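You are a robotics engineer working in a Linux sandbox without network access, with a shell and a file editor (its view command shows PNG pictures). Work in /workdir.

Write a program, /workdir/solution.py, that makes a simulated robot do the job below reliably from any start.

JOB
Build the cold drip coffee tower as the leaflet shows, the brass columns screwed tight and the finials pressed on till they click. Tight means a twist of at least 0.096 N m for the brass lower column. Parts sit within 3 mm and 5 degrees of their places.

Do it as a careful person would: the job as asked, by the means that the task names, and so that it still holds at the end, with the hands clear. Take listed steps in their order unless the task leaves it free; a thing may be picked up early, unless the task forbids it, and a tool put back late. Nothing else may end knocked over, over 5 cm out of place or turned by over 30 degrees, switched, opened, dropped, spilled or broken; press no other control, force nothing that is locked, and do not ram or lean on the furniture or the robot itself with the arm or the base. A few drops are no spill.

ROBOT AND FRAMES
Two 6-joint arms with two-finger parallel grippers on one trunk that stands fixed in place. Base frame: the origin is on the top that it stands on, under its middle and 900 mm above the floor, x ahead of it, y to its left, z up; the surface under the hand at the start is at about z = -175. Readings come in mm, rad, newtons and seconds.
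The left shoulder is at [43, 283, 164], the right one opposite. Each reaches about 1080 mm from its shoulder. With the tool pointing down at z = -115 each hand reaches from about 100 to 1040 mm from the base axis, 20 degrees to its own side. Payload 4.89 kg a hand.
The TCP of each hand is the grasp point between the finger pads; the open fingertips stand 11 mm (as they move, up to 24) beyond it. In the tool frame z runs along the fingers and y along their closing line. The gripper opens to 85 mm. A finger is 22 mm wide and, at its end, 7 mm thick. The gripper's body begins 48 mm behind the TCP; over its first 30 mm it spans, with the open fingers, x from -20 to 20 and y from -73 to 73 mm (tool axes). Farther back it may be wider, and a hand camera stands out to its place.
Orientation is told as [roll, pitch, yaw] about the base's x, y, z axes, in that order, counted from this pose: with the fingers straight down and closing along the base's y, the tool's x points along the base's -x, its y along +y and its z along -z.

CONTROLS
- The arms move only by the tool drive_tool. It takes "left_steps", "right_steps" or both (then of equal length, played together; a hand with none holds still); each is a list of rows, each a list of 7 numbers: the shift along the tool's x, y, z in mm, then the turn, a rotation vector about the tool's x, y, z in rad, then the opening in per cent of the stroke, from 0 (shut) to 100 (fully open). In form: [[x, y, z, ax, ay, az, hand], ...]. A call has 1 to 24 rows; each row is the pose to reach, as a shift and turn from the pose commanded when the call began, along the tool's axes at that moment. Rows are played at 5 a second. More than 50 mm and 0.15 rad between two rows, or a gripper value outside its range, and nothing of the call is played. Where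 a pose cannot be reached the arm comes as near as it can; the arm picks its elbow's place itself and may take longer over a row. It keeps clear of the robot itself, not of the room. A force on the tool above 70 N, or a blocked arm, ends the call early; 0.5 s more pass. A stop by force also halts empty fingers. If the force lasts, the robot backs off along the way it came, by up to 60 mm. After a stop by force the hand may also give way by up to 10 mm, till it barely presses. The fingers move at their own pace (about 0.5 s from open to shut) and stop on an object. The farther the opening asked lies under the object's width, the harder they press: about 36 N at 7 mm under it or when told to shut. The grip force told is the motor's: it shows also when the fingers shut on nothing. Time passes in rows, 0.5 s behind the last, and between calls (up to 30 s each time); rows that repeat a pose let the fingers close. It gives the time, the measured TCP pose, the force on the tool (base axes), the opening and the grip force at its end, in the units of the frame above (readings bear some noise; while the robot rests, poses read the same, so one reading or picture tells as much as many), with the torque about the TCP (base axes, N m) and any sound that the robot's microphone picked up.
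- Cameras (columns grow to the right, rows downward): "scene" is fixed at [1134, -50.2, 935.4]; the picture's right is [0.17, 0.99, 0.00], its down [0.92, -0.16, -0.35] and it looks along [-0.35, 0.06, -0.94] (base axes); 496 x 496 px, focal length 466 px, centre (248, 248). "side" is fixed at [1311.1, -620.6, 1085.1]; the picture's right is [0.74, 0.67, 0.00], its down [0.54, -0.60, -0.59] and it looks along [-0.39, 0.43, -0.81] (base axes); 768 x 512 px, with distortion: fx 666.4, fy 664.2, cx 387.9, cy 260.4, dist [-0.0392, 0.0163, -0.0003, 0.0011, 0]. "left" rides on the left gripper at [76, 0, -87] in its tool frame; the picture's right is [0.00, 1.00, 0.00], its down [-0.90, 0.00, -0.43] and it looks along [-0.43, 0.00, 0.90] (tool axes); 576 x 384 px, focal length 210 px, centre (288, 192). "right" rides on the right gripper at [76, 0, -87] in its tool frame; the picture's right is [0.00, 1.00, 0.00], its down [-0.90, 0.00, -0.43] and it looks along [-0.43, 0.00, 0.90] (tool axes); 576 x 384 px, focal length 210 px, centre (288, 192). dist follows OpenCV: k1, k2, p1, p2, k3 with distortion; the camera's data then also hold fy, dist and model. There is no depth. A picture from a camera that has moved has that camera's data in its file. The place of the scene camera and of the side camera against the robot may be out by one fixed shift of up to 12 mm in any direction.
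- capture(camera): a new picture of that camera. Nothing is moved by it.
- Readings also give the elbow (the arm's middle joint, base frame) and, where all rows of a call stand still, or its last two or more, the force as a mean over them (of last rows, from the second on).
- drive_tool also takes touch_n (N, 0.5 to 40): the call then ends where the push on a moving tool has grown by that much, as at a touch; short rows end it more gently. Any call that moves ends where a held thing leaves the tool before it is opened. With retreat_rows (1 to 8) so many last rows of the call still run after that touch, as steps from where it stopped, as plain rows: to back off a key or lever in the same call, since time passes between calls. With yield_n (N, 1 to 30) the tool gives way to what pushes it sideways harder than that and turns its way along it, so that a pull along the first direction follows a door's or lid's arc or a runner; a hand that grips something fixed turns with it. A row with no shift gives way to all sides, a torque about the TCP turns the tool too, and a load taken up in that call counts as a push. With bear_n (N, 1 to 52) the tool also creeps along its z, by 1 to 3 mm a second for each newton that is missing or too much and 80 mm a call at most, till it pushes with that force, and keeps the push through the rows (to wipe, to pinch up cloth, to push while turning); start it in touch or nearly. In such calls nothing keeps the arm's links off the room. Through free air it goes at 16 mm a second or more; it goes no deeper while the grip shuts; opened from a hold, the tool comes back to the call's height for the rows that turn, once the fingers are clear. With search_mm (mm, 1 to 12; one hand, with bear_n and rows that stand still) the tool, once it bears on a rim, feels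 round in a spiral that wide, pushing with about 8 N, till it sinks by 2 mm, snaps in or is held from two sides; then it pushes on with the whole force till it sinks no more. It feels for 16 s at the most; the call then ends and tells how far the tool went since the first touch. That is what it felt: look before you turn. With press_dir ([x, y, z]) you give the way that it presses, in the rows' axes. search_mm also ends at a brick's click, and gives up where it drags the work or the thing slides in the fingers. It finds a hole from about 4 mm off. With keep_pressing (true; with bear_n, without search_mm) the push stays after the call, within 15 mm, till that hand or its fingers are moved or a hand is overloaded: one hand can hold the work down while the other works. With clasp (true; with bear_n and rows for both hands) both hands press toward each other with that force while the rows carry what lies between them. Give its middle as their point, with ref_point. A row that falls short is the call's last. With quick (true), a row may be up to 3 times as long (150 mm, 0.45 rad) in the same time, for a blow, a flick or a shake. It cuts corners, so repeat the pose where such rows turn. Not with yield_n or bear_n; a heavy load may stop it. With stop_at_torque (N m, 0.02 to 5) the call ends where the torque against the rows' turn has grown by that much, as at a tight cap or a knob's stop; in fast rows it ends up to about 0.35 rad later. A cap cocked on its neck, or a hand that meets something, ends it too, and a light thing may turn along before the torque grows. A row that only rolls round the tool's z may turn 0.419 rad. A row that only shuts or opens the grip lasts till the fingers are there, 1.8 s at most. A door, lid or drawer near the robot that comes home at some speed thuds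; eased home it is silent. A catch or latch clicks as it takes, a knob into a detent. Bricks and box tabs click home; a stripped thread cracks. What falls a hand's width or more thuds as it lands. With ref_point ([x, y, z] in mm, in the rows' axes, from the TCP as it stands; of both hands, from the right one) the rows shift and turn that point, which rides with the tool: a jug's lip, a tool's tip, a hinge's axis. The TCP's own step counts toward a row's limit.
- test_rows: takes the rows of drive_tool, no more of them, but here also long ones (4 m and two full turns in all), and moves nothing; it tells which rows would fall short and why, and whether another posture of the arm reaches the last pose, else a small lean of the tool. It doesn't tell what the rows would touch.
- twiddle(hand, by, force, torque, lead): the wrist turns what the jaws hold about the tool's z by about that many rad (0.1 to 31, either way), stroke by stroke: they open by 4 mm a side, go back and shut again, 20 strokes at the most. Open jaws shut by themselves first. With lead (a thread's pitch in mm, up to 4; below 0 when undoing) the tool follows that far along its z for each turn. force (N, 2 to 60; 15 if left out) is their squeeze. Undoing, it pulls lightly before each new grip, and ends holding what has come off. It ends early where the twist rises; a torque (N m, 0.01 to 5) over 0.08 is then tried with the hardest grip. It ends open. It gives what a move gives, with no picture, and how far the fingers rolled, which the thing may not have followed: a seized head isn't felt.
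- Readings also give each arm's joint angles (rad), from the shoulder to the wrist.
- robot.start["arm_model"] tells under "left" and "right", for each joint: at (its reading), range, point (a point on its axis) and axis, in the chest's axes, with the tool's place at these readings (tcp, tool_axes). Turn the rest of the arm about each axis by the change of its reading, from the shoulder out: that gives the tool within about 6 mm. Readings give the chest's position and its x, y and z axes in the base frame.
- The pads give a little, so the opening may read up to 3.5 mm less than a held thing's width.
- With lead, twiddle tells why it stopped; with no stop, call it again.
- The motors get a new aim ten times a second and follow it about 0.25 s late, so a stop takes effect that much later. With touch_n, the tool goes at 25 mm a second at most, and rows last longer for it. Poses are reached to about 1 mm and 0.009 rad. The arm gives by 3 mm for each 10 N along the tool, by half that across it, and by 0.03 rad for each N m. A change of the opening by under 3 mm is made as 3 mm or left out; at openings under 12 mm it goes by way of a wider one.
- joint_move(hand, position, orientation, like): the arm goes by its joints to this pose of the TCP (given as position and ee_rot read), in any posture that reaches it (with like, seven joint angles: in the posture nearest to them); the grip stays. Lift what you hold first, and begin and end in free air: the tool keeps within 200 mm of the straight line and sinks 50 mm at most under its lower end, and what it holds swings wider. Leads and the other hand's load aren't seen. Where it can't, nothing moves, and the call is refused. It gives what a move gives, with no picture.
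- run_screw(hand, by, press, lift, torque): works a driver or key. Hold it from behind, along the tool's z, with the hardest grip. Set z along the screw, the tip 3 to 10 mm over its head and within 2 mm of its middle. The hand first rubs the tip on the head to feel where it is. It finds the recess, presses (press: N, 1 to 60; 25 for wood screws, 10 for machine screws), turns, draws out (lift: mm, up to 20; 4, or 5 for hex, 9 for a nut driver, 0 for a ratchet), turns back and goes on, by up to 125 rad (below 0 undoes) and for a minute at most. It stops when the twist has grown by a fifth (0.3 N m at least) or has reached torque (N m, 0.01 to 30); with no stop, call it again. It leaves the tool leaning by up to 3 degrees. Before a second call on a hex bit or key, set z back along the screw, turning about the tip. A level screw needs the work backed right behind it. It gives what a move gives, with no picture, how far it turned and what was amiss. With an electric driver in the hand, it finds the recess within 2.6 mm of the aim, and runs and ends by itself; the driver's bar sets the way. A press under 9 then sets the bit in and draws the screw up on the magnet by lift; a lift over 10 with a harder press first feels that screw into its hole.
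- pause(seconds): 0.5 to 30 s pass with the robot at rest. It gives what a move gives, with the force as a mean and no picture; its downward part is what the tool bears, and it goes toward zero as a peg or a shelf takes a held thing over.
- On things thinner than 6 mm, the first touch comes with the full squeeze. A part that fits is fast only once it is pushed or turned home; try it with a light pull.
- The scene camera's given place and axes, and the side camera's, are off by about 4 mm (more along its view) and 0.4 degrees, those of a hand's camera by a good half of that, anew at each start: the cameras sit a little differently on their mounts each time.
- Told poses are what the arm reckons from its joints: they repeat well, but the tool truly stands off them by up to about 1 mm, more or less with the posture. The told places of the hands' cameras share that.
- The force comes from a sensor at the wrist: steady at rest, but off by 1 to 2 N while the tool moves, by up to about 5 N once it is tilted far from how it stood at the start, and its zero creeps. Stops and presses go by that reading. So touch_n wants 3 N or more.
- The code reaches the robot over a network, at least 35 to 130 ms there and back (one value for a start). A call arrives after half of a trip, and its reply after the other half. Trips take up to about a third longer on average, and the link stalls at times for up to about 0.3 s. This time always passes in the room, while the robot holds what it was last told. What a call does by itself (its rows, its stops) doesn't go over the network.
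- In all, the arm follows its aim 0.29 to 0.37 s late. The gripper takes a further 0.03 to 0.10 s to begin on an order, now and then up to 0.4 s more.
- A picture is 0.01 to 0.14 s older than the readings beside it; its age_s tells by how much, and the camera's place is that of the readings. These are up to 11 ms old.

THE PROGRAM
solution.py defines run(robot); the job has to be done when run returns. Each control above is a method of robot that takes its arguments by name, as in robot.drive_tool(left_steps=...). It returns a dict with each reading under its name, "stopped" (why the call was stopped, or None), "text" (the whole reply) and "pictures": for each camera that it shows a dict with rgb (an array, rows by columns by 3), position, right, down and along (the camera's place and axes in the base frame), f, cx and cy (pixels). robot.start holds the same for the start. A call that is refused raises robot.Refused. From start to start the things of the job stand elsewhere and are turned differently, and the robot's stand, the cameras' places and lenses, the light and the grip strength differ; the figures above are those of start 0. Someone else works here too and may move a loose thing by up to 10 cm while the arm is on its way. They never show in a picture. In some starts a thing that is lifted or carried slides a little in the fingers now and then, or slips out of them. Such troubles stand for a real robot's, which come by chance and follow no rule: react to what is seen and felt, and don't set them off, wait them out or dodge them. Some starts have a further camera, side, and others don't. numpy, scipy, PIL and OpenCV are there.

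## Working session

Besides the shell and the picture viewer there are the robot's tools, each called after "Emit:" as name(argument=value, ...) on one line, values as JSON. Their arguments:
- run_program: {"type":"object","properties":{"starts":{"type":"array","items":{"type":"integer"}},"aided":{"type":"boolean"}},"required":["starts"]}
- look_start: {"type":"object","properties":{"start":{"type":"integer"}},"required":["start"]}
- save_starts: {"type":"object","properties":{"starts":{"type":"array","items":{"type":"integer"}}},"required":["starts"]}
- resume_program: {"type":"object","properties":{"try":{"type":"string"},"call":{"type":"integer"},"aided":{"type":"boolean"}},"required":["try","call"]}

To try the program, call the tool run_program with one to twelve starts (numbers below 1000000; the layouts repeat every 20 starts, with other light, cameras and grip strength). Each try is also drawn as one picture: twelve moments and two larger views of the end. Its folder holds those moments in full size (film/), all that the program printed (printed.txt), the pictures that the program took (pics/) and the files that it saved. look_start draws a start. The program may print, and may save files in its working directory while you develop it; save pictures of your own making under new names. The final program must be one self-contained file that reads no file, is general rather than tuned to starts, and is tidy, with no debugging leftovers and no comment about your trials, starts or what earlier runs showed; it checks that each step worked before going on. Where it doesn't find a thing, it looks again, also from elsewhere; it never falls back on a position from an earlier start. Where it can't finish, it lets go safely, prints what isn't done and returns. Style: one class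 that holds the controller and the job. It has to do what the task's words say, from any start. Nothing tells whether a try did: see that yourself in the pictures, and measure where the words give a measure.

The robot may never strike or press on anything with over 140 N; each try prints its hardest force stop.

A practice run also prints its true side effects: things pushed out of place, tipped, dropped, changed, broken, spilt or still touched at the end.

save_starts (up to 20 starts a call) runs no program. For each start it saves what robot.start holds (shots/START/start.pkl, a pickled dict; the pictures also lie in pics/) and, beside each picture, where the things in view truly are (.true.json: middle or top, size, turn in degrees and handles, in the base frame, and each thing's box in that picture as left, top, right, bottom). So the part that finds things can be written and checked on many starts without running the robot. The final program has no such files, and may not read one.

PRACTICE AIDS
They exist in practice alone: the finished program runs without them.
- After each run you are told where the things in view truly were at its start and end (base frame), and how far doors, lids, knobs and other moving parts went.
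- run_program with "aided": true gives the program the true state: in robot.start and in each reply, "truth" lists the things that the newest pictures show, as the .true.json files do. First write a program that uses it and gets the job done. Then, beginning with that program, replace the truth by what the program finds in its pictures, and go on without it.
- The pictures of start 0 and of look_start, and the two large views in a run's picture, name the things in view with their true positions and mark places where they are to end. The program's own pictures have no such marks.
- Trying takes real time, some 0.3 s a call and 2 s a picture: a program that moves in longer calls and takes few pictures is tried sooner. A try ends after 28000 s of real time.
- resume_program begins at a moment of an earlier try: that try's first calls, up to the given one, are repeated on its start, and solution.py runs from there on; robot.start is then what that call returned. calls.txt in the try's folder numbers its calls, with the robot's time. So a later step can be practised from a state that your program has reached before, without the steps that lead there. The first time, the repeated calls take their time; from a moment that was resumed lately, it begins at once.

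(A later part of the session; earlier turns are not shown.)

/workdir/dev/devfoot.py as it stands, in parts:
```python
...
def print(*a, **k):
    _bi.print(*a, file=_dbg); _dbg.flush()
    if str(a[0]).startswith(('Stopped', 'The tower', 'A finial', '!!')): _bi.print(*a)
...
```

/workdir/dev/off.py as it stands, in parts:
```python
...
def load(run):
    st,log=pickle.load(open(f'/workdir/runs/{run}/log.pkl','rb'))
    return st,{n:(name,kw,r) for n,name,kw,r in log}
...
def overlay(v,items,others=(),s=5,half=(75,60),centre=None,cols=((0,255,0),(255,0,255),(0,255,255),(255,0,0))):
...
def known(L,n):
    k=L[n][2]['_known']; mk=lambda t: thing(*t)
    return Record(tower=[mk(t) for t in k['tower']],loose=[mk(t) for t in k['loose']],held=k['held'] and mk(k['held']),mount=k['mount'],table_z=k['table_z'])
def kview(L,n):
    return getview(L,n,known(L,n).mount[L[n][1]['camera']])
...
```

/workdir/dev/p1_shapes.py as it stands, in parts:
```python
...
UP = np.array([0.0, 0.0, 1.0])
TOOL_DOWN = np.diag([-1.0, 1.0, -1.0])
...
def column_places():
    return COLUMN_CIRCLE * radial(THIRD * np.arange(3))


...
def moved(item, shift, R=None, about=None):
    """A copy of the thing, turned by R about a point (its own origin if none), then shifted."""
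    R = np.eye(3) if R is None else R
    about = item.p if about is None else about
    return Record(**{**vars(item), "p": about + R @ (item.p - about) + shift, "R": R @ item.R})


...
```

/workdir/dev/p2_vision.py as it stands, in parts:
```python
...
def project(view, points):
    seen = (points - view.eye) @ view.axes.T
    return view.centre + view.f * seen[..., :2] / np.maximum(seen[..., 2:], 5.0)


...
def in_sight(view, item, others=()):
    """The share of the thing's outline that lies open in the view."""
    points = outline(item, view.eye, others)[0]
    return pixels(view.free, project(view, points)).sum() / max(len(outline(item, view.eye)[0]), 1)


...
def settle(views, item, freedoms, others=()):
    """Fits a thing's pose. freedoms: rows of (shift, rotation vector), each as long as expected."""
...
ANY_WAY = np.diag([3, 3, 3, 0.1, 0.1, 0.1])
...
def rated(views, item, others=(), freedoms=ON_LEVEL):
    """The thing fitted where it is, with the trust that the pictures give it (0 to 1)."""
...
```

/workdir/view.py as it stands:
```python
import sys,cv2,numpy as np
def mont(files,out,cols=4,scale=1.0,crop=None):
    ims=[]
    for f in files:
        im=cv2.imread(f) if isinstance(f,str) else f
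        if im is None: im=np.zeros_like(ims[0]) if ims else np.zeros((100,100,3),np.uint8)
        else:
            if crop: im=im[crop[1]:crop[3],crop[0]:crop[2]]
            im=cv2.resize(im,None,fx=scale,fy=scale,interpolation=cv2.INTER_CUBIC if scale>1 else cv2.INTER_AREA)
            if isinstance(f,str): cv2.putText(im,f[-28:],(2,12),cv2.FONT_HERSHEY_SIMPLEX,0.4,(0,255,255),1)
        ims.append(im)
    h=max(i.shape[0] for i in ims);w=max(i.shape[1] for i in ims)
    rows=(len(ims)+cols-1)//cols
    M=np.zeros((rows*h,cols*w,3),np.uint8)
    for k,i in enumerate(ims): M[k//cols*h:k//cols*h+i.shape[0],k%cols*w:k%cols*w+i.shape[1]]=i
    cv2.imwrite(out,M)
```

```bash
cd /workdir; ls -la runs/053_start252/log.pkl; cat > /tmp/k1.py <<'E'
exec(open('/workdir/dev/off.py').read())
st,L=load('053_start252')
ims=[]
for n in (341,353,357,375,385,392):
    K=known(L,n); v=kview(L,n); cols=[t for t in K.tower if t.kind=='black column']
    ims.append(overlay(v,cols,K.tower,s=3,half=(95,95),centre=project(v,K.tower[0].p+170*UP)))
    for c in cols:
        o=[t for t in K.tower if t is not c]; r=rated([v],c,o); print(n,c.p.round(),round(in_sight(v,c,o),2),round(r.trust,2),(r.p-c.p).round(1))
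cv2.imwrite('/tmp/a.png',np.vstack([np.hstack(ims[:3]),np.hstack(ims[3:])]))
E
python3 /tmp/k1.py
```

```text
-rw-r--r-- 1 agent agent 79777577 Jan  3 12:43 runs/053_start252/log.pkl
341 [ 737. -128.  -52.] 1.0 0.74 [ 0.1 -0.1  0. ]
341 [748. -24. -52.] 1.0 0.8 [ 0.5 -0.3  0. ]
341 [653. -66. -52.] 1.0 0.55 [0.8 0.1 0. ]
353 [ 737. -128.  -52.] 1.0 0.71 [0.3 0.6 0. ]
353 [748. -24. -52.] 1.0 0.67 [-0.2  0.   0. ]
353 [654. -66. -52.] 0.26 0.24 [0.3 0.5 0. ]
357 [ 737. -128.  -52.] 0.8 0.77 [-0.   0.4  0. ]
357 [748. -24. -52.] 0.82 0.8 [-0.3  0.4  0. ]
357 [654. -66. -52.] 1.0 0.71 [-0.2  0.2  0. ]
375 [ 737. -128.  -52.] 1.0 0.77 [0.3 0.4 0. ]
375 [748. -24. -52.] 1.0 0.76 [-0.3  0.1  0. ]
375 [654. -66. -52.] 1.0 0.63 [-0.  -0.1  0. ]
385 [ 737. -127.  -52.] 1.0 0.0 [0.2 0.3 0. ]
385 [748. -24. -52.] 1.0 0.03 [ 2.6 -0.1  0. ]
385 [654. -66. -52.] 1.0 0.01 [-0.4  0.1  0. ]
392 [ 737. -128.  -52.] 0.32 0.33 [-0.4  1.5  0. ]
392 [749. -24. -52.] 0.47 0.03 [1.5 0.3 0. ]
392 [654. -66. -52.] 0.3 0.0 [1.  0.7 0. ]
```

View /tmp/a.png

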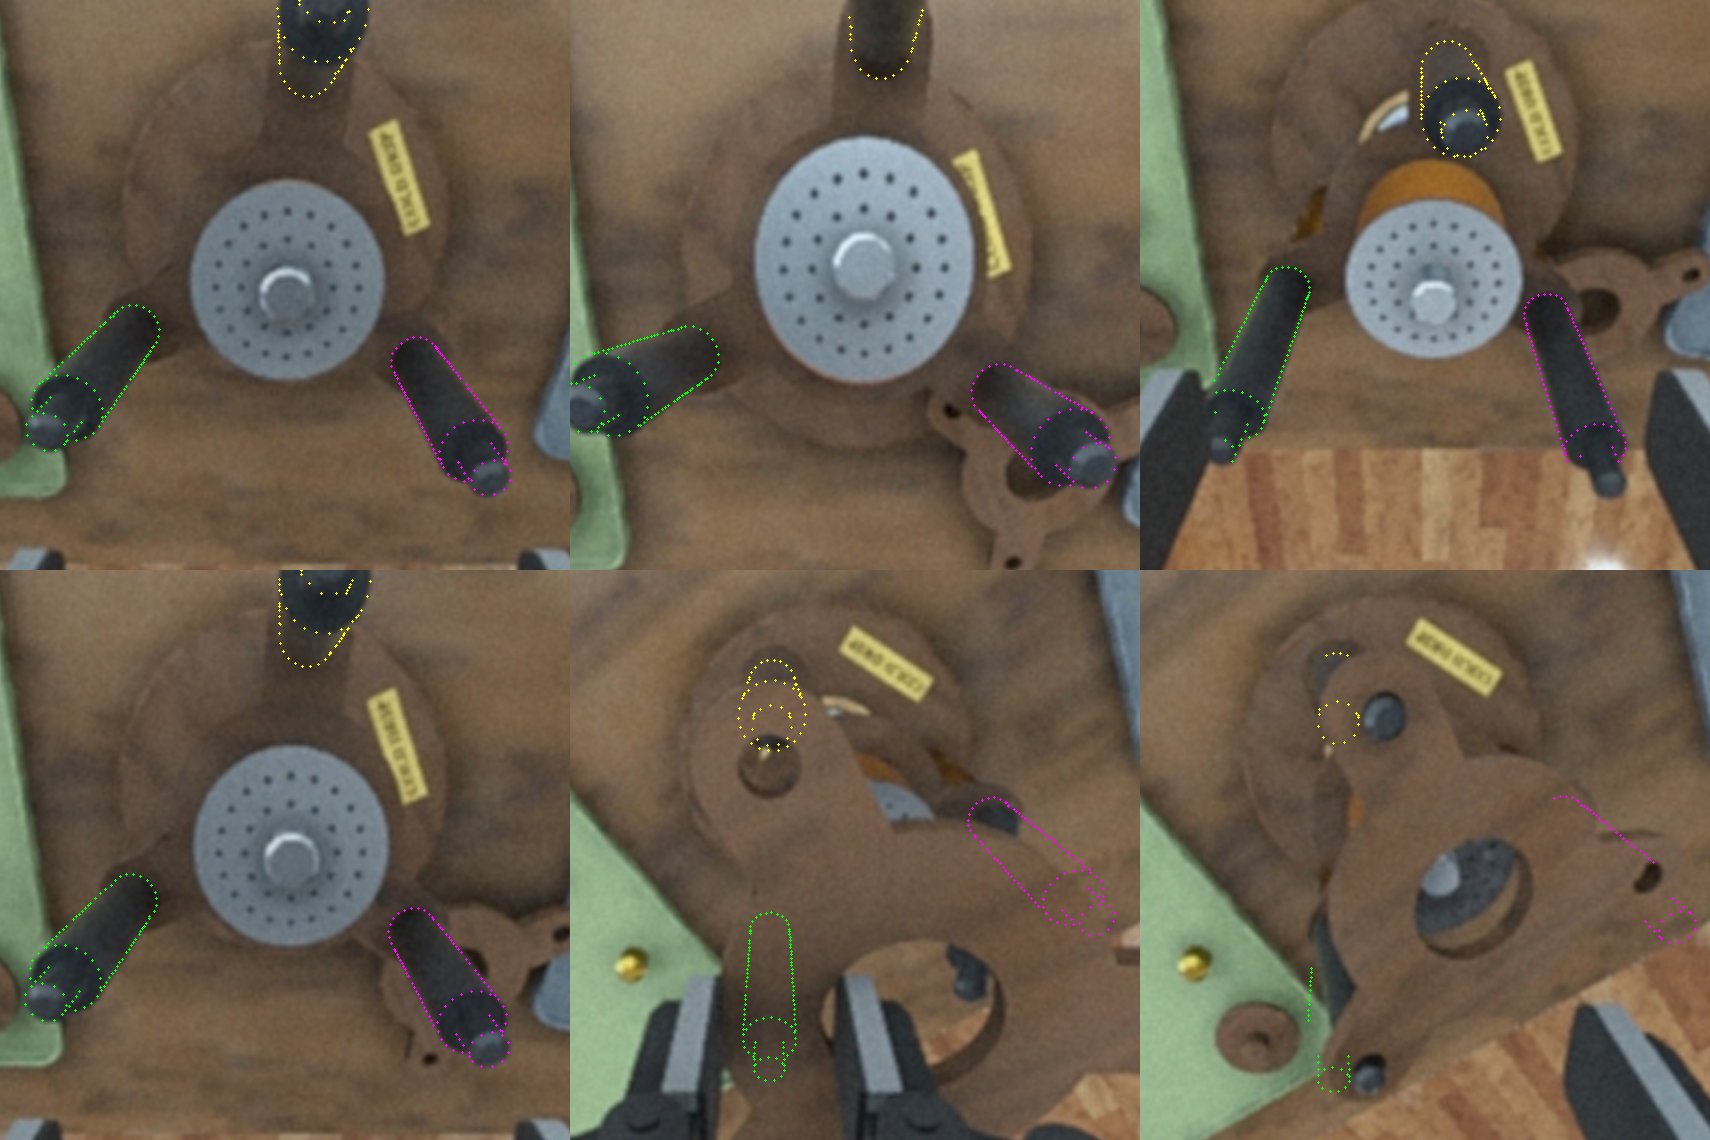

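```bash
cd /workdir; cat > /tmp/k2.py <<'E'
exec(open('/workdir/dev/off.py').read())
st,L=load('053_start252')
for n in range(380,393):
    name,kw,r=L[n]
    print(n,name,{k:(v if not k.endswith('steps') else (len(v),np.round(v[-1],2).tolist())) for k,v in kw.items()},r.get('t'),r.get('right_position'),r.get('right_ee_rot'),r.get('right_wrist_force'),r.get('right_gripper_width'),r.get('heard'))
K=known(L,385); v=kview(L,385); held=K.held
it=moved(held,v.p,v.R,np.zeros(3)); it=moved(it,5.6*v.R[:,2])
f,sh=settle([v],it,ANY_WAY); print(sh,(f.p-v.p)@v.R,np.degrees(Rotation.from_matrix(f.R).as_rotvec()),np.degrees(Rotation.from_matrix(it.R).as_rotvec()))
r=L[388][2]; R=Rotation.from_euler('xyz',r['right_ee_rot']).as_matrix()@TOOL_DOWN; p=np.array(r['right_position'])
h=moved(f,-v.p@v.R,v.R.T,np.zeros(3)); e=moved(h,p,R,np.zeros(3)); print((e.p+column_places()@e.R.T).round(1)); print([t.p.round(1) for t in K.tower if t.kind=='black column'])
print([t.p.round(1) for t in known(L,392).tower if t.kind in('black column','shelf')])
cv2.imwrite('/tmp/a.png',np.hstack([overlay(v,[f],s=3,half=(140,150)),overlay(kview(L,392),[e],s=3,half=(140,150))]))
E
python3 /tmp/k2.py
```

```text
380 drive_tool {'right_steps': (20, [6.49, 17.19, 97.23, 0.0, -0.0, 0.0, 48.24]), 'touch_n': 5} 1157.0 [780.5, 27.0, -135.7] [-0.175, -0.07, -1.651] [0.0, -0.5, 0.7] 40.8 None
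381 drive_tool {'right_steps': (1, [0.0, 0.0, 0.0, -0.0, 0.0, -0.0, 0.0])} 1158.1 [780.9, 27.0, -135.5] [-0.176, -0.07, -1.649] [0.2, -0.3, 0.1] 24.0 None
382 capture {'camera': 'right'} None None None None None None
383 drive_tool {'right_steps': (2, [-1.37, -3.49, -19.65, 0.0, -0.0, 0.0, 0.0])} 1159.4 [781.3, 26.9, -115.6] [-0.175, -0.07, -1.651] [0.8, -0.3, -0.8] 24.0 None
384 drive_tool {'right_steps': (17, [-143.65, -111.18, -201.55, -0.19, -0.03, -1.02, 0.0])} 1163.5 [696.5, -95.0, 111.4] [-0.002, -0.002, -0.63] [0.3, 1.1, -0.5] 24.0 None
385 capture {'camera': 'right'} None None None None None None
386 drive_tool {'right_steps': (1, [-0.28, 0.37, -0.0, -0.0, 0.0, 0.0, 0.0])} 1164.7 [696.5, -94.9, 111.4] [-0.002, -0.002, -0.63] [0.5, 1.1, -0.5] 24.0 None
387 drive_tool {'right_steps': (6, [0.0, 0.0, 27.85, 0.0, 0.0, 0.0, 0.0]), 'touch_n': 5} 1166.7 [696.4, -95.1, 84.5] [-0.002, -0.002, -0.63] [0.4, 0.3, 0.0] 24.0 None
388 drive_tool {'right_steps': (14, [0.0, 0.0, 26.3, 0.0, -0.0, -0.0, 0.0]), 'touch_n': 4} 1170.2 [696.6, -95.1, 57.3] [-0.002, -0.002, -0.63] [0.5, 0.3, -0.1] 24.0 thud
389 drive_tool {'right_steps': (1, [0.0, 0.0, 0.0, -0.0, -0.0, -0.0, 40.0])} 1171.3 [696.5, -95.2, 57.2] [0.007, 0.002, -0.63] [0.4, 0.1, 0.0] 33.9 None
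390 drive_tool {'right_steps': (2, [-0.0, -0.0, -19.5, -0.0, -0.0, 0.0, 40.0])} 1172.5 [696.7, -95.2, 77.4] [0.007, 0.002, -0.63] [-0.1, 0.1, -1.3] 33.9 None
391 drive_tool {'right_steps': (2, [-0.0, -0.0, -25.0, -0.0, -0.0, -0.0, 100.0])} 1173.6 [696.7, -95.0, 101.9] [0.0, 0.0, -0.63] [0.1, 0.0, -1.0] 85.2 None
392 capture {'camera': 'right'} None None None None None None
0.8475609756097561 [-0.06299748 27.55875966 28.42077711] [-0.05952648  0.10234244 53.63537412] [ 0.05950443 -0.21669674 53.82781183]
[[ 748.5  -24.7   28.7]
 [ 653.3  -66.3   28.9]
 [ 736.9 -127.9   28.9]]
[array([ 736.9, -127.4,  -52. ]), array([748.1, -24. , -52. ]), array([653.6, -66. , -52. ])]
[array([713. , -71.9, -60. ]), array([ 736.8, -127.6,  -52. ]), array([748.7, -24.3, -52. ]), array([653.9, -65.7, -52. ]), array([713.1, -72.5,  28. ])]
```

View /tmp/a.png

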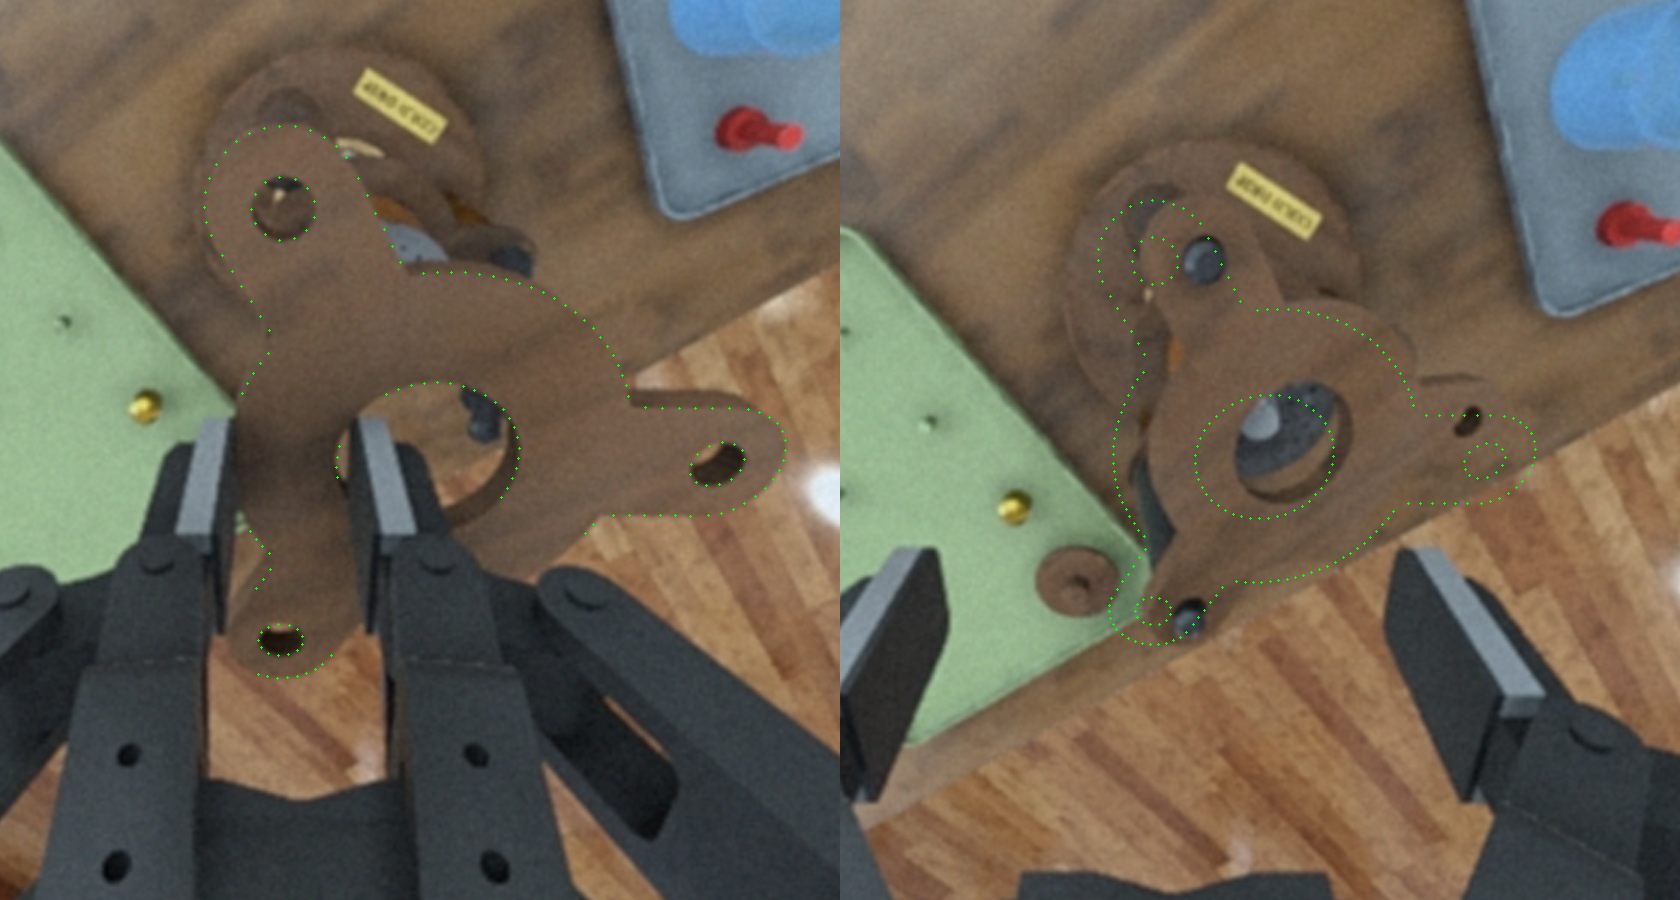

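```bash
cd /workdir && ls dev runs | head -120 && cat dev/mk.sh && cat dev/scen.txt && wc -l dev/p*.py solution.py
```

```text
dev:
base.pkl
devfoot.py
dims.py
dims2.py
dims3.py
fin.py
mk.sh
mock.py
off.py
p1_old.txt
p1_shapes.py
p1_shapes_v013.txt
p1_v010.txt
p1_v012.txt
p1_v014.txt
p1_v017.txt
p1_v032.txt
p1_v043.txt
p2_v010.txt
p2_v012.txt
p2_v014.txt
p2_v017.txt
p2_v032.txt
p2_v043.txt
p2_vision.py
p2_vision_v013.txt
p3_old.txt
p3_robot.py
p3_robot_v013.txt
p3_v010.txt
p3_v012.txt
p3_v014.txt
p3_v017.txt
p3_v032.txt
p3_v043.txt
scen.txt
sec.sh
t2.py
t3.py
t4.py
t5.py
t_cal.py
t_cal2.py
t_cent.py
t_detect.py
t_held.py
t_tray.py
t_tray2.py

runs:
002_start0
003_start0
004_start0
005_start0
006_start0
007_start0
008_start0
009_start1
009_start2
010_start10
010_start11
010_start12
010_start13
010_start14
010_start3
010_start4
010_start5
010_start6
010_start7
010_start8
010_start9
011_start104
011_start113
011_start115
011_start116
012_start120
012_start121
012_start122
012_start123
012_start124
012_start125
012_start126
012_start127
012_start128
012_start129
012_start130
012_start131
013_start132
013_start133
013_start134
013_start135
013_start136
013_start137
013_start138
013_start139
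013_start140
013_start141
013_start142
013_start143
014_start152
014_start153
014_start154
014_start155
014_start156
014_start157
014_start158
014_start159
014_start160
014_start161
014_start162
014_start163
015_start157
016_start163
017_start200
017_start201
017_start202
017_start203
017_start204
017_start205
#!/bin/bash
# mk.sh [final | dev | resume RUN CALL]   (scenarios in scen.txt)
cd /workdir/dev
cat p1_shapes.py p2_vision.py p3_robot.py > ../solution.py
case "$1" in
 final) sed -i '/# DBG$/d' ../solution.py;;
 dev) printf "\n_N0 = 0\n_RESUME = None\n" >> ../solution.py; cat scen.txt devfoot.py >> ../solution.py;;
 resume) printf "\n_N0 = $3\n_RESUME = '/workdir/runs/$2/state$3.pkl'\n" >> ../solution.py; cat scen.txt devfoot.py >> ../solution.py;;
esac
python3 -c "import ast;ast.parse(open('../solution.py').read())"
_SCEN = {}
   507 dev/p1_shapes.py
   386 dev/p2_vision.py
   913 dev/p3_robot.py
  1906 solution.py
  3712 total
```

```bash
cd /workdir && sed -n 1,520p dev/p3_robot.py
```

```text
# ---------------------------------------------------------------- the job

TWIST = 0.15
THREAD_PITCH = 1.1
TRUSTED = 0.55
SEATED = 3.0
UPRIGHT = 0.5
CRAMPED = -3.0
MOST_LEAN = 1.05
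NUDGES = ((0, 0), (0, 0), (1.5, 0), (-1.5, 0), (0, 1.5), (0, -1.5))

# Where the left hand's camera looks for the base and for its tray (the right one's at -y), where
# either looks for a lost part, and the slants (ahead, aside, pitch) at which it examines one.
MIDDLE_PLACES = np.array([(710, 60), (720, -120), (720, 0), (830, 150), (560, 200)])
TRAY_PLACES = np.array([(710, 310), (770, 420), (640, 440)])
TABLE_PLACES = np.vstack([grid([540, 780], np.linspace(-550, 550, 6)), grid([330], [-500, -250])])
SLANTS = ((0, 0, 0), (-0.2, 0.7, 0), (-0.65, 0, 0), (-0.2, -0.7, 0), (0.4, 0, 0.4))


def handling(hand, width, depth, entry, release=10.0, offset=0.0):
    """width, depth: what the fingers span and how far under the part's top their tips go;
    entry: how high over its seat the part can first touch; release: how far the fingers open;
    offset: the grip's distance from the part's axis."""
    return Record(hand=hand, width=width, depth=depth, entry=entry, release=release, offset=offset)


HANDLING = {
    "brass column": handling("right", 17.6, 55, 12),
    "carafe": handling("left", 42, 10, 7),
    "funnel": handling("right", 47, 9, 9, release=8),
    "shelf": handling("left", 26, 9, 21, release=8, offset=28.0),
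    "cup": handling("left", 54, 22, 14),
    "filter": handling("right", 12, 12, 42, release=4),
    "spreader": handling("right", 14, 12, 7),
    "black column": handling("right", 17.6, 50, 14),
    "finial": handling("right", 18.6, 15, 10),
    "chamber": handling("left", 59, 22, 14),
    "valve": handling("left", 11.6, 14, 53, release=5),
    "lid": handling("right", 18, 12, 7),
}

# Each step: the part, the earlier steps that carry it (0 is the base), its height over their
# undersides, and which of the base's three studs it takes, if any.
STEPS = [Record(number=number, kind=kind, carriers=carriers, height=height, stud=stud)
         for number, (kind, carriers, height, stud) in enumerate(
    [("brass column", [0], 20, k) for k in range(3)]
    + [("carafe", [0], 20, None), ("funnel", [4], 57, None), ("shelf", [1, 2, 3], 95, None),
       ("cup", [6], -5.5, None), ("filter", [7], 17.5, None), ("spreader", [7], 53, None)]
    + [("black column", [k], 103, None) for k in (1, 2, 3)]
    + [("shelf", [10, 11, 12], 80, None)]
    + [("finial", [k], 88, None) for k in (10, 11, 12)]
    + [("chamber", [13], -5.5, None), ("valve", [17], 17.5, None), ("lid", [17], 64, None)], start=1)]
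FASTENED = ("brass column", "finial")

# The steps whose parts stand free in the tower, pile by pile, with the least trust in one in place.
PILES = ({9: 0.7, 7: 0.3, 8: 0.3}, {10: 0.3}, {11: 0.3}, {12: 0.3})


def grasps_from_above(item):
    """Poses of the hand that grip a standing thing as it is to be put in, or else leaning."""
    how, axis = HANDLING[item.kind], item.R[:, 2]
    lean = turn(tilt(item.R) * unit(np.cross(UP, axis)))
    if how.offset:
        gaps = heading(lean.T @ item.R) + THIRD * (np.arange(3) + 0.5)
        ways = [(how.offset * radial(gap), wrap(gap + side * np.pi / 2)) for gap, side in grid(gaps, [1, -1])]
    else:
        ways = [(np.zeros(3), yaw) for yaw in span(2.4, 0.1)]
    for shallow, narrow, pitch in grid([0, 1], [0, 1], span(0.6, 0.3)):
        tips = item.shape.height - how.depth * (1 - 0.35 * shallow) + 6 * abs(pitch)
        for aside, yaw in ways:
            R = lean @ tool_down(yaw, pitch)
            yield option(item.p + lean @ (aside + tips * UP) - finger_reach(how.width) * R[:, 2], R,
                         how.width, how.width + (how.release if narrow else 15),
                         2 * abs(yaw) + 5 * shallow + 4 * narrow + 20 * np.sqrt(abs(pitch)))


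def will_stand(form, angle):
    return angle < form.tipping - 0.1


def grasps_across(item):
    """Poses of the hand that grip a fallen thing with the pads' low corners under its waist,
    at best leaning toward its top so that the wrist can stand it up. On the camera's side,
    the hand has less room to lean then."""
    form, axis = item.shape, item.R[:, 2]
    width = 2 * form.radius
    for azimuth in [bearing(axis)] if np.hypot(*axis[:2]) > 0.1 else span(3.0, 0.3):
        for side, lean, under, along in grid([1, -1], np.linspace(-0.6, 0.9, 11), [4.5, 7, 9.5, 14],
                                             [0, 0.15, -0.15]):
            yaw, left = wrap(azimuth + np.pi * (side < 0)), tilt(item.R) - lean
            R = tool_down(yaw, side * lean)
            corner = [-side * np.clip(25 * lean, -11, 11), 0, finger_reach(width)]
            p = item.p + (form.waist + along * form.height) * axis - under * UP - R @ corner
            cost = (15 * (not will_stand(form, left - MOST_LEAN)) + abs(yaw) + 2 * abs(lean)
                    + 12 * max(left - (0.65 if side > 0 else 0.85), 0)
                    + 50 / under + 12 * abs(along - 0.1))
            yield option(p, R, width, width + 14, cost)


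def grasps_by_arm(shelf):
    """Poses of the hand that grip a shelf across one of its arms, only to put it aside."""
    normal, width = shelf.R[:, 2], 26.8
    for k, side, slant in grid([0, 1, 2], [1, -1], np.arange(-0.45, 2.0, 0.3)):
        out = shelf.R @ radial(k * THIRD)
        y, z = side * np.cross(normal, out), -np.cos(slant) * normal - np.sin(slant) * out
        R = np.column_stack([np.cross(y, z), y, z])
        lean, roll = tilt(R @ TOOL_DOWN), abs(y[2])
        if lean < MOST_LEAN:
            yield option(shelf.p + 4 * normal + 57 * out + (6 - finger_reach(width)) * z, R, width,
                         width + 15 + 40 * roll, 50 + abs(yaw_of(R)) + 6 * lean + 4 * abs(slant) + 15 * roll)


def grasps(item):
    upright = tilt(item.R) < UPRIGHT
    if item.kind == "shelf":
        return [*grasps_by_arm(item), *(grasps_from_above(item) if upright else ())]
    return grasps_from_above(item) if upright else grasps_across(item)


def set_downs(held, width, spot):
    """Poses of the hand that stand the held thing on the spot or, where the wrist cannot turn
    it so far, lay it there with room for a leaning grip."""
    form, (x, _, z) = held.shape, TOOL_DOWN @ held.R[:, 2]
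    pitches = {np.clip(wrap(side * angle - np.arctan2(x, z)), -most, most)
               for angle, side, most in grid(form.tilts, [1, -1], [0.35, 0.55, 0.7, 0.85, MOST_LEAN])}
    for yaw, pitch in grid(span(2.4, 0.3), sorted(pitches)):
        R = tool_down(yaw, pitch)
        part = resting(held.kind, R @ held.R, spot)
        p, angle = part.p - R @ held.p, tilt(part.R)
        drop = max(spot[2] + 1.5 - p[2] - (gripper_balls(width)[:, :3] @ R[2]).min(), 0)
        cost, then = 30 * angle / form.tipping, []
        if not will_stand(form, angle):
            cost = 50 + 10 * angle + 40 * np.abs(np.subtract(form.tilts, angle)).min()
            again = tool_down(yaw, np.copysign(0.8, part.R[:, 2] @ radial(yaw)))
            then = [(at_height(spot, spot[2] + 35), again, width)]
        yield option(p + drop * UP, R, width, min(width + 12, STROKE), cost + drop + abs(yaw), then)


def shoves(item, posts):
    """Poses of the shut hand from which it can push a thing to a place with more room around it."""
    middle, height = middle_of(item), bottom_of(item) + 6 + finger_reach(0)
    for azimuth, far in grid(span(3.0, 0.5), [45, 75]):
        way, steps = radial(azimuth), np.linspace(0, far, 5)[1:]
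        swept = np.vstack([balls_of(moved(item, d * way + 3 * UP)) for d in steps])
        cost = (-3 * min(clearance(swept, posts), 0)
                - clearance(np.array([[*at_height(middle + far * way, height + 40), 30]]), posts, 60) / 3)
        p = at_height(middle - (((middle - skin_of(item)) @ way).max() + 20) * way, height)
        for yaw in span(1.5, 0.5):
            R = tool_down(yaw)
            yield option(p, R, 0.0, 0.0, cost + abs(yaw), [(p + (d + 8) * way, R, 0.0) for d in steps])


def askew(held):
    """By how many mm the far end of a held thing stands off where the fingers' line would have it."""
    return tilt(TOOL_DOWN @ held.R) * max(held.shape.height, held.shape.radius)


def sits(item, seat):
    """Whether a thing is in its place, where it may still wait to be screwed or pressed down."""
    period, highest = item.shape.period, 7 if item.kind in FASTENED else SEATED
    turned = abs(wrap(heading(item.R) - heading(seat.R), period)) if period else 0.0
    return (level_distance(item.p, seat.p) < 2.5 and -SEATED < item.p[2] - seat.p[2] < highest
            and max(tilt(item.R), turned) < 0.08)


class TowerBuilder:
    """Drives the two arms and builds the tower."""

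    def __init__(self, robot):
        self.robot = robot
        self.state = robot.start
        self.sounds = ""
        self.aim = {hand: self.pose(hand) for hand in SIDE}
        self.opening = {hand: STROKE for hand in SIDE}
        self.mount = {hand: np.zeros(6) for hand in SIDE}
        self.blind = []         # the hands whose cameras give no usable pictures
        self.table_z = TABLE_Z
        self.fixtures = BENCH_POSTS
        self.loose = []
        self.tower = {}         # the fitted parts, by the numbers of their steps
        self.fallen = {}        # where parts stood that have left the tower, by the same numbers
        self.held = None        # the part in the fingers, in the tool's frame
        self.mislaid = None     # where to look first for the part of this step, once it is lost
        self.felt = []          # posts where the fingers were stopped in this step
        self.unclicked = 0      # how many finials are in place without a click having been heard

    def fitted(self):
        return list(self.tower.values())

    def things(self):
        return self.loose + self.fitted()

    def to_do(self):
        return [step for step in STEPS if step.number not in self.tower]

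    # ------------------------------------------------------------ moving

    def act(self, control, **arguments):
        self.state = control(**arguments)
        self.sounds += str(self.state.get("heard", ""))
        return self.state["stopped"]

    def pose(self, hand):
        R = Rotation.from_euler("xyz", self.state[hand + "_ee_rot"]).as_matrix() @ TOOL_DOWN
        return np.array(self.state[hand + "_position"], float), R

    def width(self, hand):
        return self.state[hand + "_gripper_width"]

    def push(self, hand):
        return self.state[hand + "_wrist_force"][2]

    def snapped(self):
        return "snap" in self.sounds or "click" in self.sounds

    def drive(self, hand, stops, opening=None, pace=45.0, hold=0, **options):
        """Moves through poses (p, R) in straight lines. Returns why it stopped early, or None."""
        if opening is not None:
            self.opening[hand] = float(np.clip(opening, 0, STROKE))
        path = [drawn_in(hand, p, R) for p, R in in_steps(self.aim[hand], stops, pace)]
        path = in_steps(self.aim[hand], path + path[-1:] * hold, 49)
        while path:
            part, path = path[:24], path[24:]
            p0, R0 = self.aim[hand]
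            rows = [[*((p - p0) @ R0).tolist(), *Rotation.from_matrix(R0.T @ R).as_rotvec().tolist(),
                     100 * self.opening[hand] / STROKE] for p, R in part]
            stop = self.act(self.robot.drive_tool, **{hand + "_steps": rows}, **options)
            astray = np.linalg.norm(self.pose(hand)[0] - part[-1][0]) > 25
            if not stop and (astray or "out of reach" in self.state["text"]):
                stop = "out of reach"
            self.aim[hand] = self.pose(hand) if stop else part[-1]
            if stop:
                return stop
        return None

    def rise(self, hand, height, **options):
        p, R = self.aim[hand]
        return self.drive(hand, [(at_height(p, height), R)], **options)

    def feel_down(self, hand, p, R, slow_from, touch=5):
        """Goes down to a pose, the last part of the way slowly, or until something is touched."""
        return (self.drive(hand, [(p + slow_from * UP, R)], pace=5, touch_n=touch)
                or self.drive(hand, [(p, R)], pace=2, touch_n=4))

    def grip(self, hand, opening):
        self.drive(hand, [self.aim[hand]], opening)

    def safe_height(self, hand, p, R):
        """How high the TCP must be at this place for the hand and its load to pass over all."""
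        balls = hand_balls(hand, p, R, 0.0)
        if self.held:
            balls = np.vstack([balls, balls_of(moved(self.held, p, R, np.zeros(3)))])
        skyline = max([self.table_z + 125] + [top_of(item) for item in self.things()])
        tall = self.fixtures[self.fixtures[:, 3] > skyline]
        over = cdist(balls[:, :2], tall[:, :2]) < balls[:, 3:] + tall[:, 2] + 25
        under = np.where(over, tall[:, 3], skyline).max(axis=1, initial=skyline)
        return p[2] + 20 + (under - balls[:, 2] + balls[:, 3]).max()

    def travel(self, hand, p, R, **options):
        """Goes to a pose over all that stands about, turning the wrist through its middle."""
        start, start_R = self.aim[hand]
        ways = [start_R, R]
        if angle_between(start_R, R) > 1.2 or abs(yaw_of(start_R) - yaw_of(R)) > 2:
            ways.insert(1, tool_down((yaw_of(start_R) + yaw_of(R)) / 2))
        direct = in_steps(self.aim[hand], list(zip(np.linspace(start, p, len(ways)), ways)), 45)
        level = max(min(start[2], p[2]), *(self.safe_height(hand, *pose) for pose in direct))
        first, last = (at_height(q, max(q[2], level)) for q in (start, p))
        stops = list(zip(np.linspace(first, last, len(ways)), ways))
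        return self.drive(hand, stops[int(first[2] < start[2] + 1):] + [(p, R)], **options)

    def press(self, hand, force, floor):
        """Pushes straight down in short steps, making up for the arm's give, until it bears
        the force, is down to the floor or has heard a click. Then it lets the push go."""
        (anchor, upright), rest = self.pose(hand), self.push(hand)
        for _ in range(20):
            (here, R), (p, aimed) = self.pose(hand), self.aim[hand]
            print("     press", (here - anchor).round(1), (p - anchor).round(1), self.state[hand + "_wrist_force"], self.sounds)  # DBG
            if self.push(hand) - rest > force or here[2] < floor or self.snapped():
                break
            if self.drive(hand, [(p + at_height(anchor - here, -2.5), upright @ R.T @ aimed)], hold=1):
                break
        unloaded = self.pose(hand)[0][2] + 0.3
        self.drive(hand, [(at_height(anchor, unloaded), upright)], pace=5, hold=1)

    def obstacles(self, hand):
        """Posts (x, y, radius, top) for the table and all that is known to be in the hand's way."""
        return np.vstack([(0, 0, 3000, self.table_z), PARKED_POSTS * [1, -SIDE[hand], 1, 1],
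                          self.fixtures, posts_of(self.things()), *self.felt])

    def park(self, hand):
        p = PARKED * [1, SIDE[hand], 1]
        if np.linalg.norm(self.aim[hand][0] - p) > 5:
            self.travel(hand, p, TOOL_DOWN)

    # ------------------------------------------------------------ seeing

    def look(self, hand):
        """A picture by the hand's camera, with the gripper covered and the tool's pose."""
        view = make_view(self.robot.capture(camera=hand)["pictures"][hand], self.mount[hand])
        view.R = view.told_axes.T @ LENS_AXES
        view.p = view.told_eye - view.R @ LENS
        self.aim[hand] = view.p, view.R
        for low, high in finger_boxes(self.width(hand)):
            cover(view, grid(*zip(low, high)) @ view.R.T + view.p)
        return view

    def look_from(self, hand, eye, R=TOOL_DOWN):
        self.park(OTHER[hand])
        self.travel(hand, eye - R @ LENS, R, opening=STROKE, hold=1)
        return self.look(hand)

    def look_at(self, hand, place, height, ahead, aside=0.0, pitch=0.0):
        """A view of a place from this height over it, or from higher up if the hand needs room."""
        R, posts = tool_down(0, pitch), self.obstacles(hand)
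        for raised in np.arange(height, 600, 20):
            p = drawn_in(hand, place + raised * np.array([ahead, aside, 1]) - R @ LENS, R)[0]
            if clearance(hand_balls(hand, p - 15 * UP, R, STROKE), posts, 25) >= 25:
                break
        return self.look_from(hand, p + R @ LENS, R)

    def overlook(self, hand, place):
        view = self.look_at(hand, at_height(place, self.table_z), 340, -0.15)
        view.place = place
        return view

    def seeing(self, hand, place, spare):
        """The hand that reaches the place, or the other one if that hand's camera is of no use."""
        hand = reaching(hand, place, spare)
        return OTHER[hand] if hand in self.blind else hand

    def note_leaflet(self):
        for hand in SIDE:
            self.park(hand)
        replies = self.robot.start, self.robot.capture(camera="scene")
        leaflet = find_leaflet([make_view(reply["pictures"]["scene"]) for reply in replies])
        print("leaflet", leaflet.p, round(heading(leaflet.R), 2))  # DBG
        self.fixtures = np.vstack([self.fixtures, posts_at(leaflet, LEAFLET_POSTS)])

    def calibrate(self, hand):
        """Finds the base, and from several views of it how the hand's camera sits. Returns whether
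        the camera's pictures are good enough for that."""
        for place in MIDDLE_PLACES * [1, SIDE[hand]]:
            view = self.overlook(hand, place)
            found = standing(view, "base", self.table_z, 3)
            if view.overexposed or not found or found[0].trust < TRUSTED:
                continue
            base, views, around = found[0], [view], 1.1 * SIDE[hand]
            for yaw, pitch, back, height in ((-around, 0, 25, 185), (0, 0.3, 65, 200),
                                             (0, -0.5, 120, 190), (around, 0, 25, 185)):
                eye = base.p - back * radial(yaw) + height * UP
                views.append(self.look_from(hand, eye, tool_down(yaw, pitch)))
            mount, base, share = fit_mount(views, base)
            print(hand, "calibrated", mount.round(4), base.p.round(1), round(share, 2))  # DBG
            if share > 0.72:
                if not self.tower:
                    self.table_z = base.p[2]
                base.p[2] = self.table_z
                self.mount[hand], self.tower[0] = mount, base
                return True
        return False

    def missing(self, kind):
        """How many things of a kind have yet to be fitted for the first time and are in no known place."""
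        wanted = sum(step.kind == kind and step.number not in self.fallen for step in self.to_do())
        return wanted - sum(item.kind == kind for item in self.loose)

    def spot(self, view, item, reach):
        """A loose thing as the view shows it near its last place."""
        others = without(self.things(), item)
        return rated([view], near(view, item, reach, others), others)

    def take_stock(self, view, kinds):
        """Forgets the loose things that the view shows to be gone, notes the missing ones of these
        kinds that stand in it, and takes all known things out of the view."""
        for item in list(self.loose):
            if (level_distance(item.p, view.p) < 200
                    and in_sight(view, item, without(self.things(), item)) > 0.8
                    and self.spot(view, item, 3).trust < 0.35):
                print("  gone", item.kind, item.p.round(1))  # DBG
                self.loose = without(self.loose, item)
        for item in self.things():
            rub_out(view, item)
        found = [item for kind in kinds if self.missing(kind) > 0
                 for item in standing(view, kind, self.table_z, self.missing(kind) + 3)]
        for item in sorted(found, key=lambda item: -item.trust - item.shape.height / 1000):
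            if item.trust > TRUSTED and self.missing(item.kind) > 0:
                item = rated([view], item)
                if item.trust > TRUSTED:
                    print("  stock", item.kind, item.p.round(1), round(item.trust, 2))  # DBG
                    self.loose.append(item)
                    rub_out(view, item)

    def survey(self, hand, side):
        """Notes where the tray on this side and the things on it stand."""
        kinds, tray = [kind for kind, how in HANDLING.items() if how.hand == side], None
        for place in TRAY_PLACES * [1, SIDE[side]]:
            view = self.overlook(hand, place)
            tray = tray or find_tray(view, TRAY_COLOURS[side], self.table_z)
            print("tray", hand, tray and (tray.p.round(1), round(heading(tray.R), 3)))  # DBG
            self.take_stock(view, kinds)
            if tray and not any(map(self.missing, kinds)):
                break
        if tray:
            posts = np.vstack([TRAY_POSTS, BASKET_POSTS]) if side == "right" else TRAY_POSTS
            self.fixtures = np.vstack([self.fixtures, posts_at(tray, posts)])

    def look_around(self):
        """Notes where the leaflet, the base, the trays and the parts stand."""
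        self.note_leaflet()
        for hand in ("right", "left"):
            if self.calibrate(hand):
                self.survey(hand, hand)
            else:
                self.blind.append(hand)
        if not self.tower:
            raise RuntimeError("the base is not to be seen")
        for side in self.blind:
            self.survey(OTHER[side], side)

    def hunches(self, view, seat):
        """Where in the view the part of this seat may lie, on the table or the tower, best first."""
        form = seat.shape
        decks = [item.p[2] + item.shape.pieces[0].top for item in self.fitted() if item.shape.period]
        floors = ([(self.table_z + z, view.place, 200) for z in {TRAY_FLOOR, form.rest}]
                  + [(z, self.tower[0].p, 48) for z in decks + [seat.p[2] + HANDLING[seat.kind].entry]])
        tilts = np.arange(0, 1.5, 0.35) if form.period else form.tilts
        found = [item for (z, middle, reach), angle in product(floors, tilts)
                 for item in detect(view, attitudes(seat.kind, angle, z), middle, reach, 5)]
        if form.period:
            found.sort(key=lambda item: -support(view, item, ()))
            found = [refine([view], item, ()) for item in found[:20]]
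        return sorted((item for item in found if item.trust > 0.35 and not edge_on(view, item)),
                      key=lambda item: -support(view, item, ()) * item.trust)

    def examine(self, hunch, seat):
        """Looks at a suspected part from all sides. Returns it as it lies, with the trust in it."""
        middle, height = middle_of(hunch), 130 + min(hunch.shape.height, 65)
        hand = self.seeing(HANDLING[seat.kind].hand, middle, 60)
        others = [item for item in self.things() if level_distance(item.p, middle) < 200]
        views = [self.look_at(hand, middle, height, *slant) for slant in SLANTS]
        views.sort(key=lambda view: -round(in_sight(view, hunch, others), 1))
        views = views[:2] + [view for view in views[2:] if in_sight(view, hunch, others) > 0.4]
        item = rated(views, hunch, others, ANY_WAY)
        if item.trust < 0.65 or not sits(item, seat):
            for view, other in product(views, others):
                cover_edges(view, other, without(others, other))
            item = recognise(views, hunch, others, self.table_z)
        if not sits(item, seat) and overlap(item, self.fitted()) > 0.05:
            item.trust = 0.0
        item.examined = True
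        print("  examined", item.kind, middle_of(item).round(1), "tilt", round(np.degrees(tilt(item.R)), 1), "az", round(np.degrees(bearing(item.R[:, 2]))), "bottom", round(bottom_of(item), 1), "trust", round(item.trust, 2), len(views), "views")  # DBG
        return item

    def search(self, seat, start):
        """Finds a part that is not where it was known, looking ever farther from the start."""
        dismissed = [middle_of(item) for item in self.things() if item.kind == seat.kind]

        def new(item, gap):
            middle = middle_of(item)
            return (middle[0] < TABLE_END[0] and abs(middle[1]) < TABLE_END[1]
                    and height_near(self.fixtures, middle, 0) < self.table_z + 60
                    and all(np.linalg.norm(middle - other) > gap for other in dismissed))

        if level_distance(start, seat.p) < 100:
            item = self.examine(seat, seat)
            if item.trust > TRUSTED and new(item, 8):
                return item
        for place in [start] + sorted(TABLE_PLACES, key=lambda place: level_distance(place, start)):
            view = self.overlook(self.seeing(HANDLING[seat.kind].hand, at_height(place, 0), 40), place)
            self.take_stock(view, [kind for kind in HANDLING if kind != seat.kind])
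            hunches = self.hunches(view, seat)
            print("  hunches", [(middle_of(i).round().tolist(), round(np.degrees(tilt(i.R))), round(float(i.trust), 2), round(support(view, i, ()))) for i in hunches[:5]])  # DBG
            for hunch in islice((hunch for hunch in hunches if new(hunch, 15)), 3):
                item = self.examine(hunch, seat)
                if item.trust > 0.5 and new(item, 8):
                    return item
                dismissed.append(middle_of(hunch))
        raise RuntimeError(f"the {seat.kind} is not to be found")

    def find(self, seat):
        """The loose part for a seat: the known one nearest to the base, unless one is mislaid."""
        known = [item for item in self.loose if item.kind == seat.kind]
        if self.mislaid is not None:
            return self.search(seat, self.mislaid)
        if not known:
            return self.search(seat, TRAY_PLACES[0] * [1, SIDE[HANDLING[seat.kind].hand]])
        item = min(known, key=lambda item: level_distance(item.p, self.tower[0].p))
        self.loose = without(self.loose, item)
        return item

    def follow_tower(self, view):
        """Moves the whole known tower to where the view shows it. Returns whether it does."""
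        def shifted(tower, whole, seen):
            return [moved(item, seen.p - whole.p, seen.R, whole.p) for item in tower]

        tower, whole = self.fitted(), merged(self.fitted(), view.eye)
        seen, share = follow(view, whole, 5)
        print("  tower", (seen.p - whole.p).round(1), round(heading(seen.R), 3), round(share, 2))  # DBG
        if share < 0.45:
            rough = best_shift([view], whole, level_shifts(110, 2.5), stack(*span(0.6, 0.06)))[0]
            tower = shifted(tower, whole, rough)
            whole = merged(tower, view.eye)
            seen, share = follow(view, whole, 8)
            print("  tower moved", seen.p.round(1), round(heading(rough.R), 3), round(share, 2))  # DBG
            if share < 0.6:
                return False
        self.tower = dict(zip(self.tower, shifted(tower, whole, seen)))
        return True

    def see_tower(self, hand):
        """A view in which the held part and the tower have been measured anew."""
        for _ in range(3):
            view = self.look(hand)
            if self.held:
                self.measure_held(view, sliding=True)
            if self.follow_tower(view):
                return view
            self.rise(hand, view.p[2] + 60, hold=1)
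```

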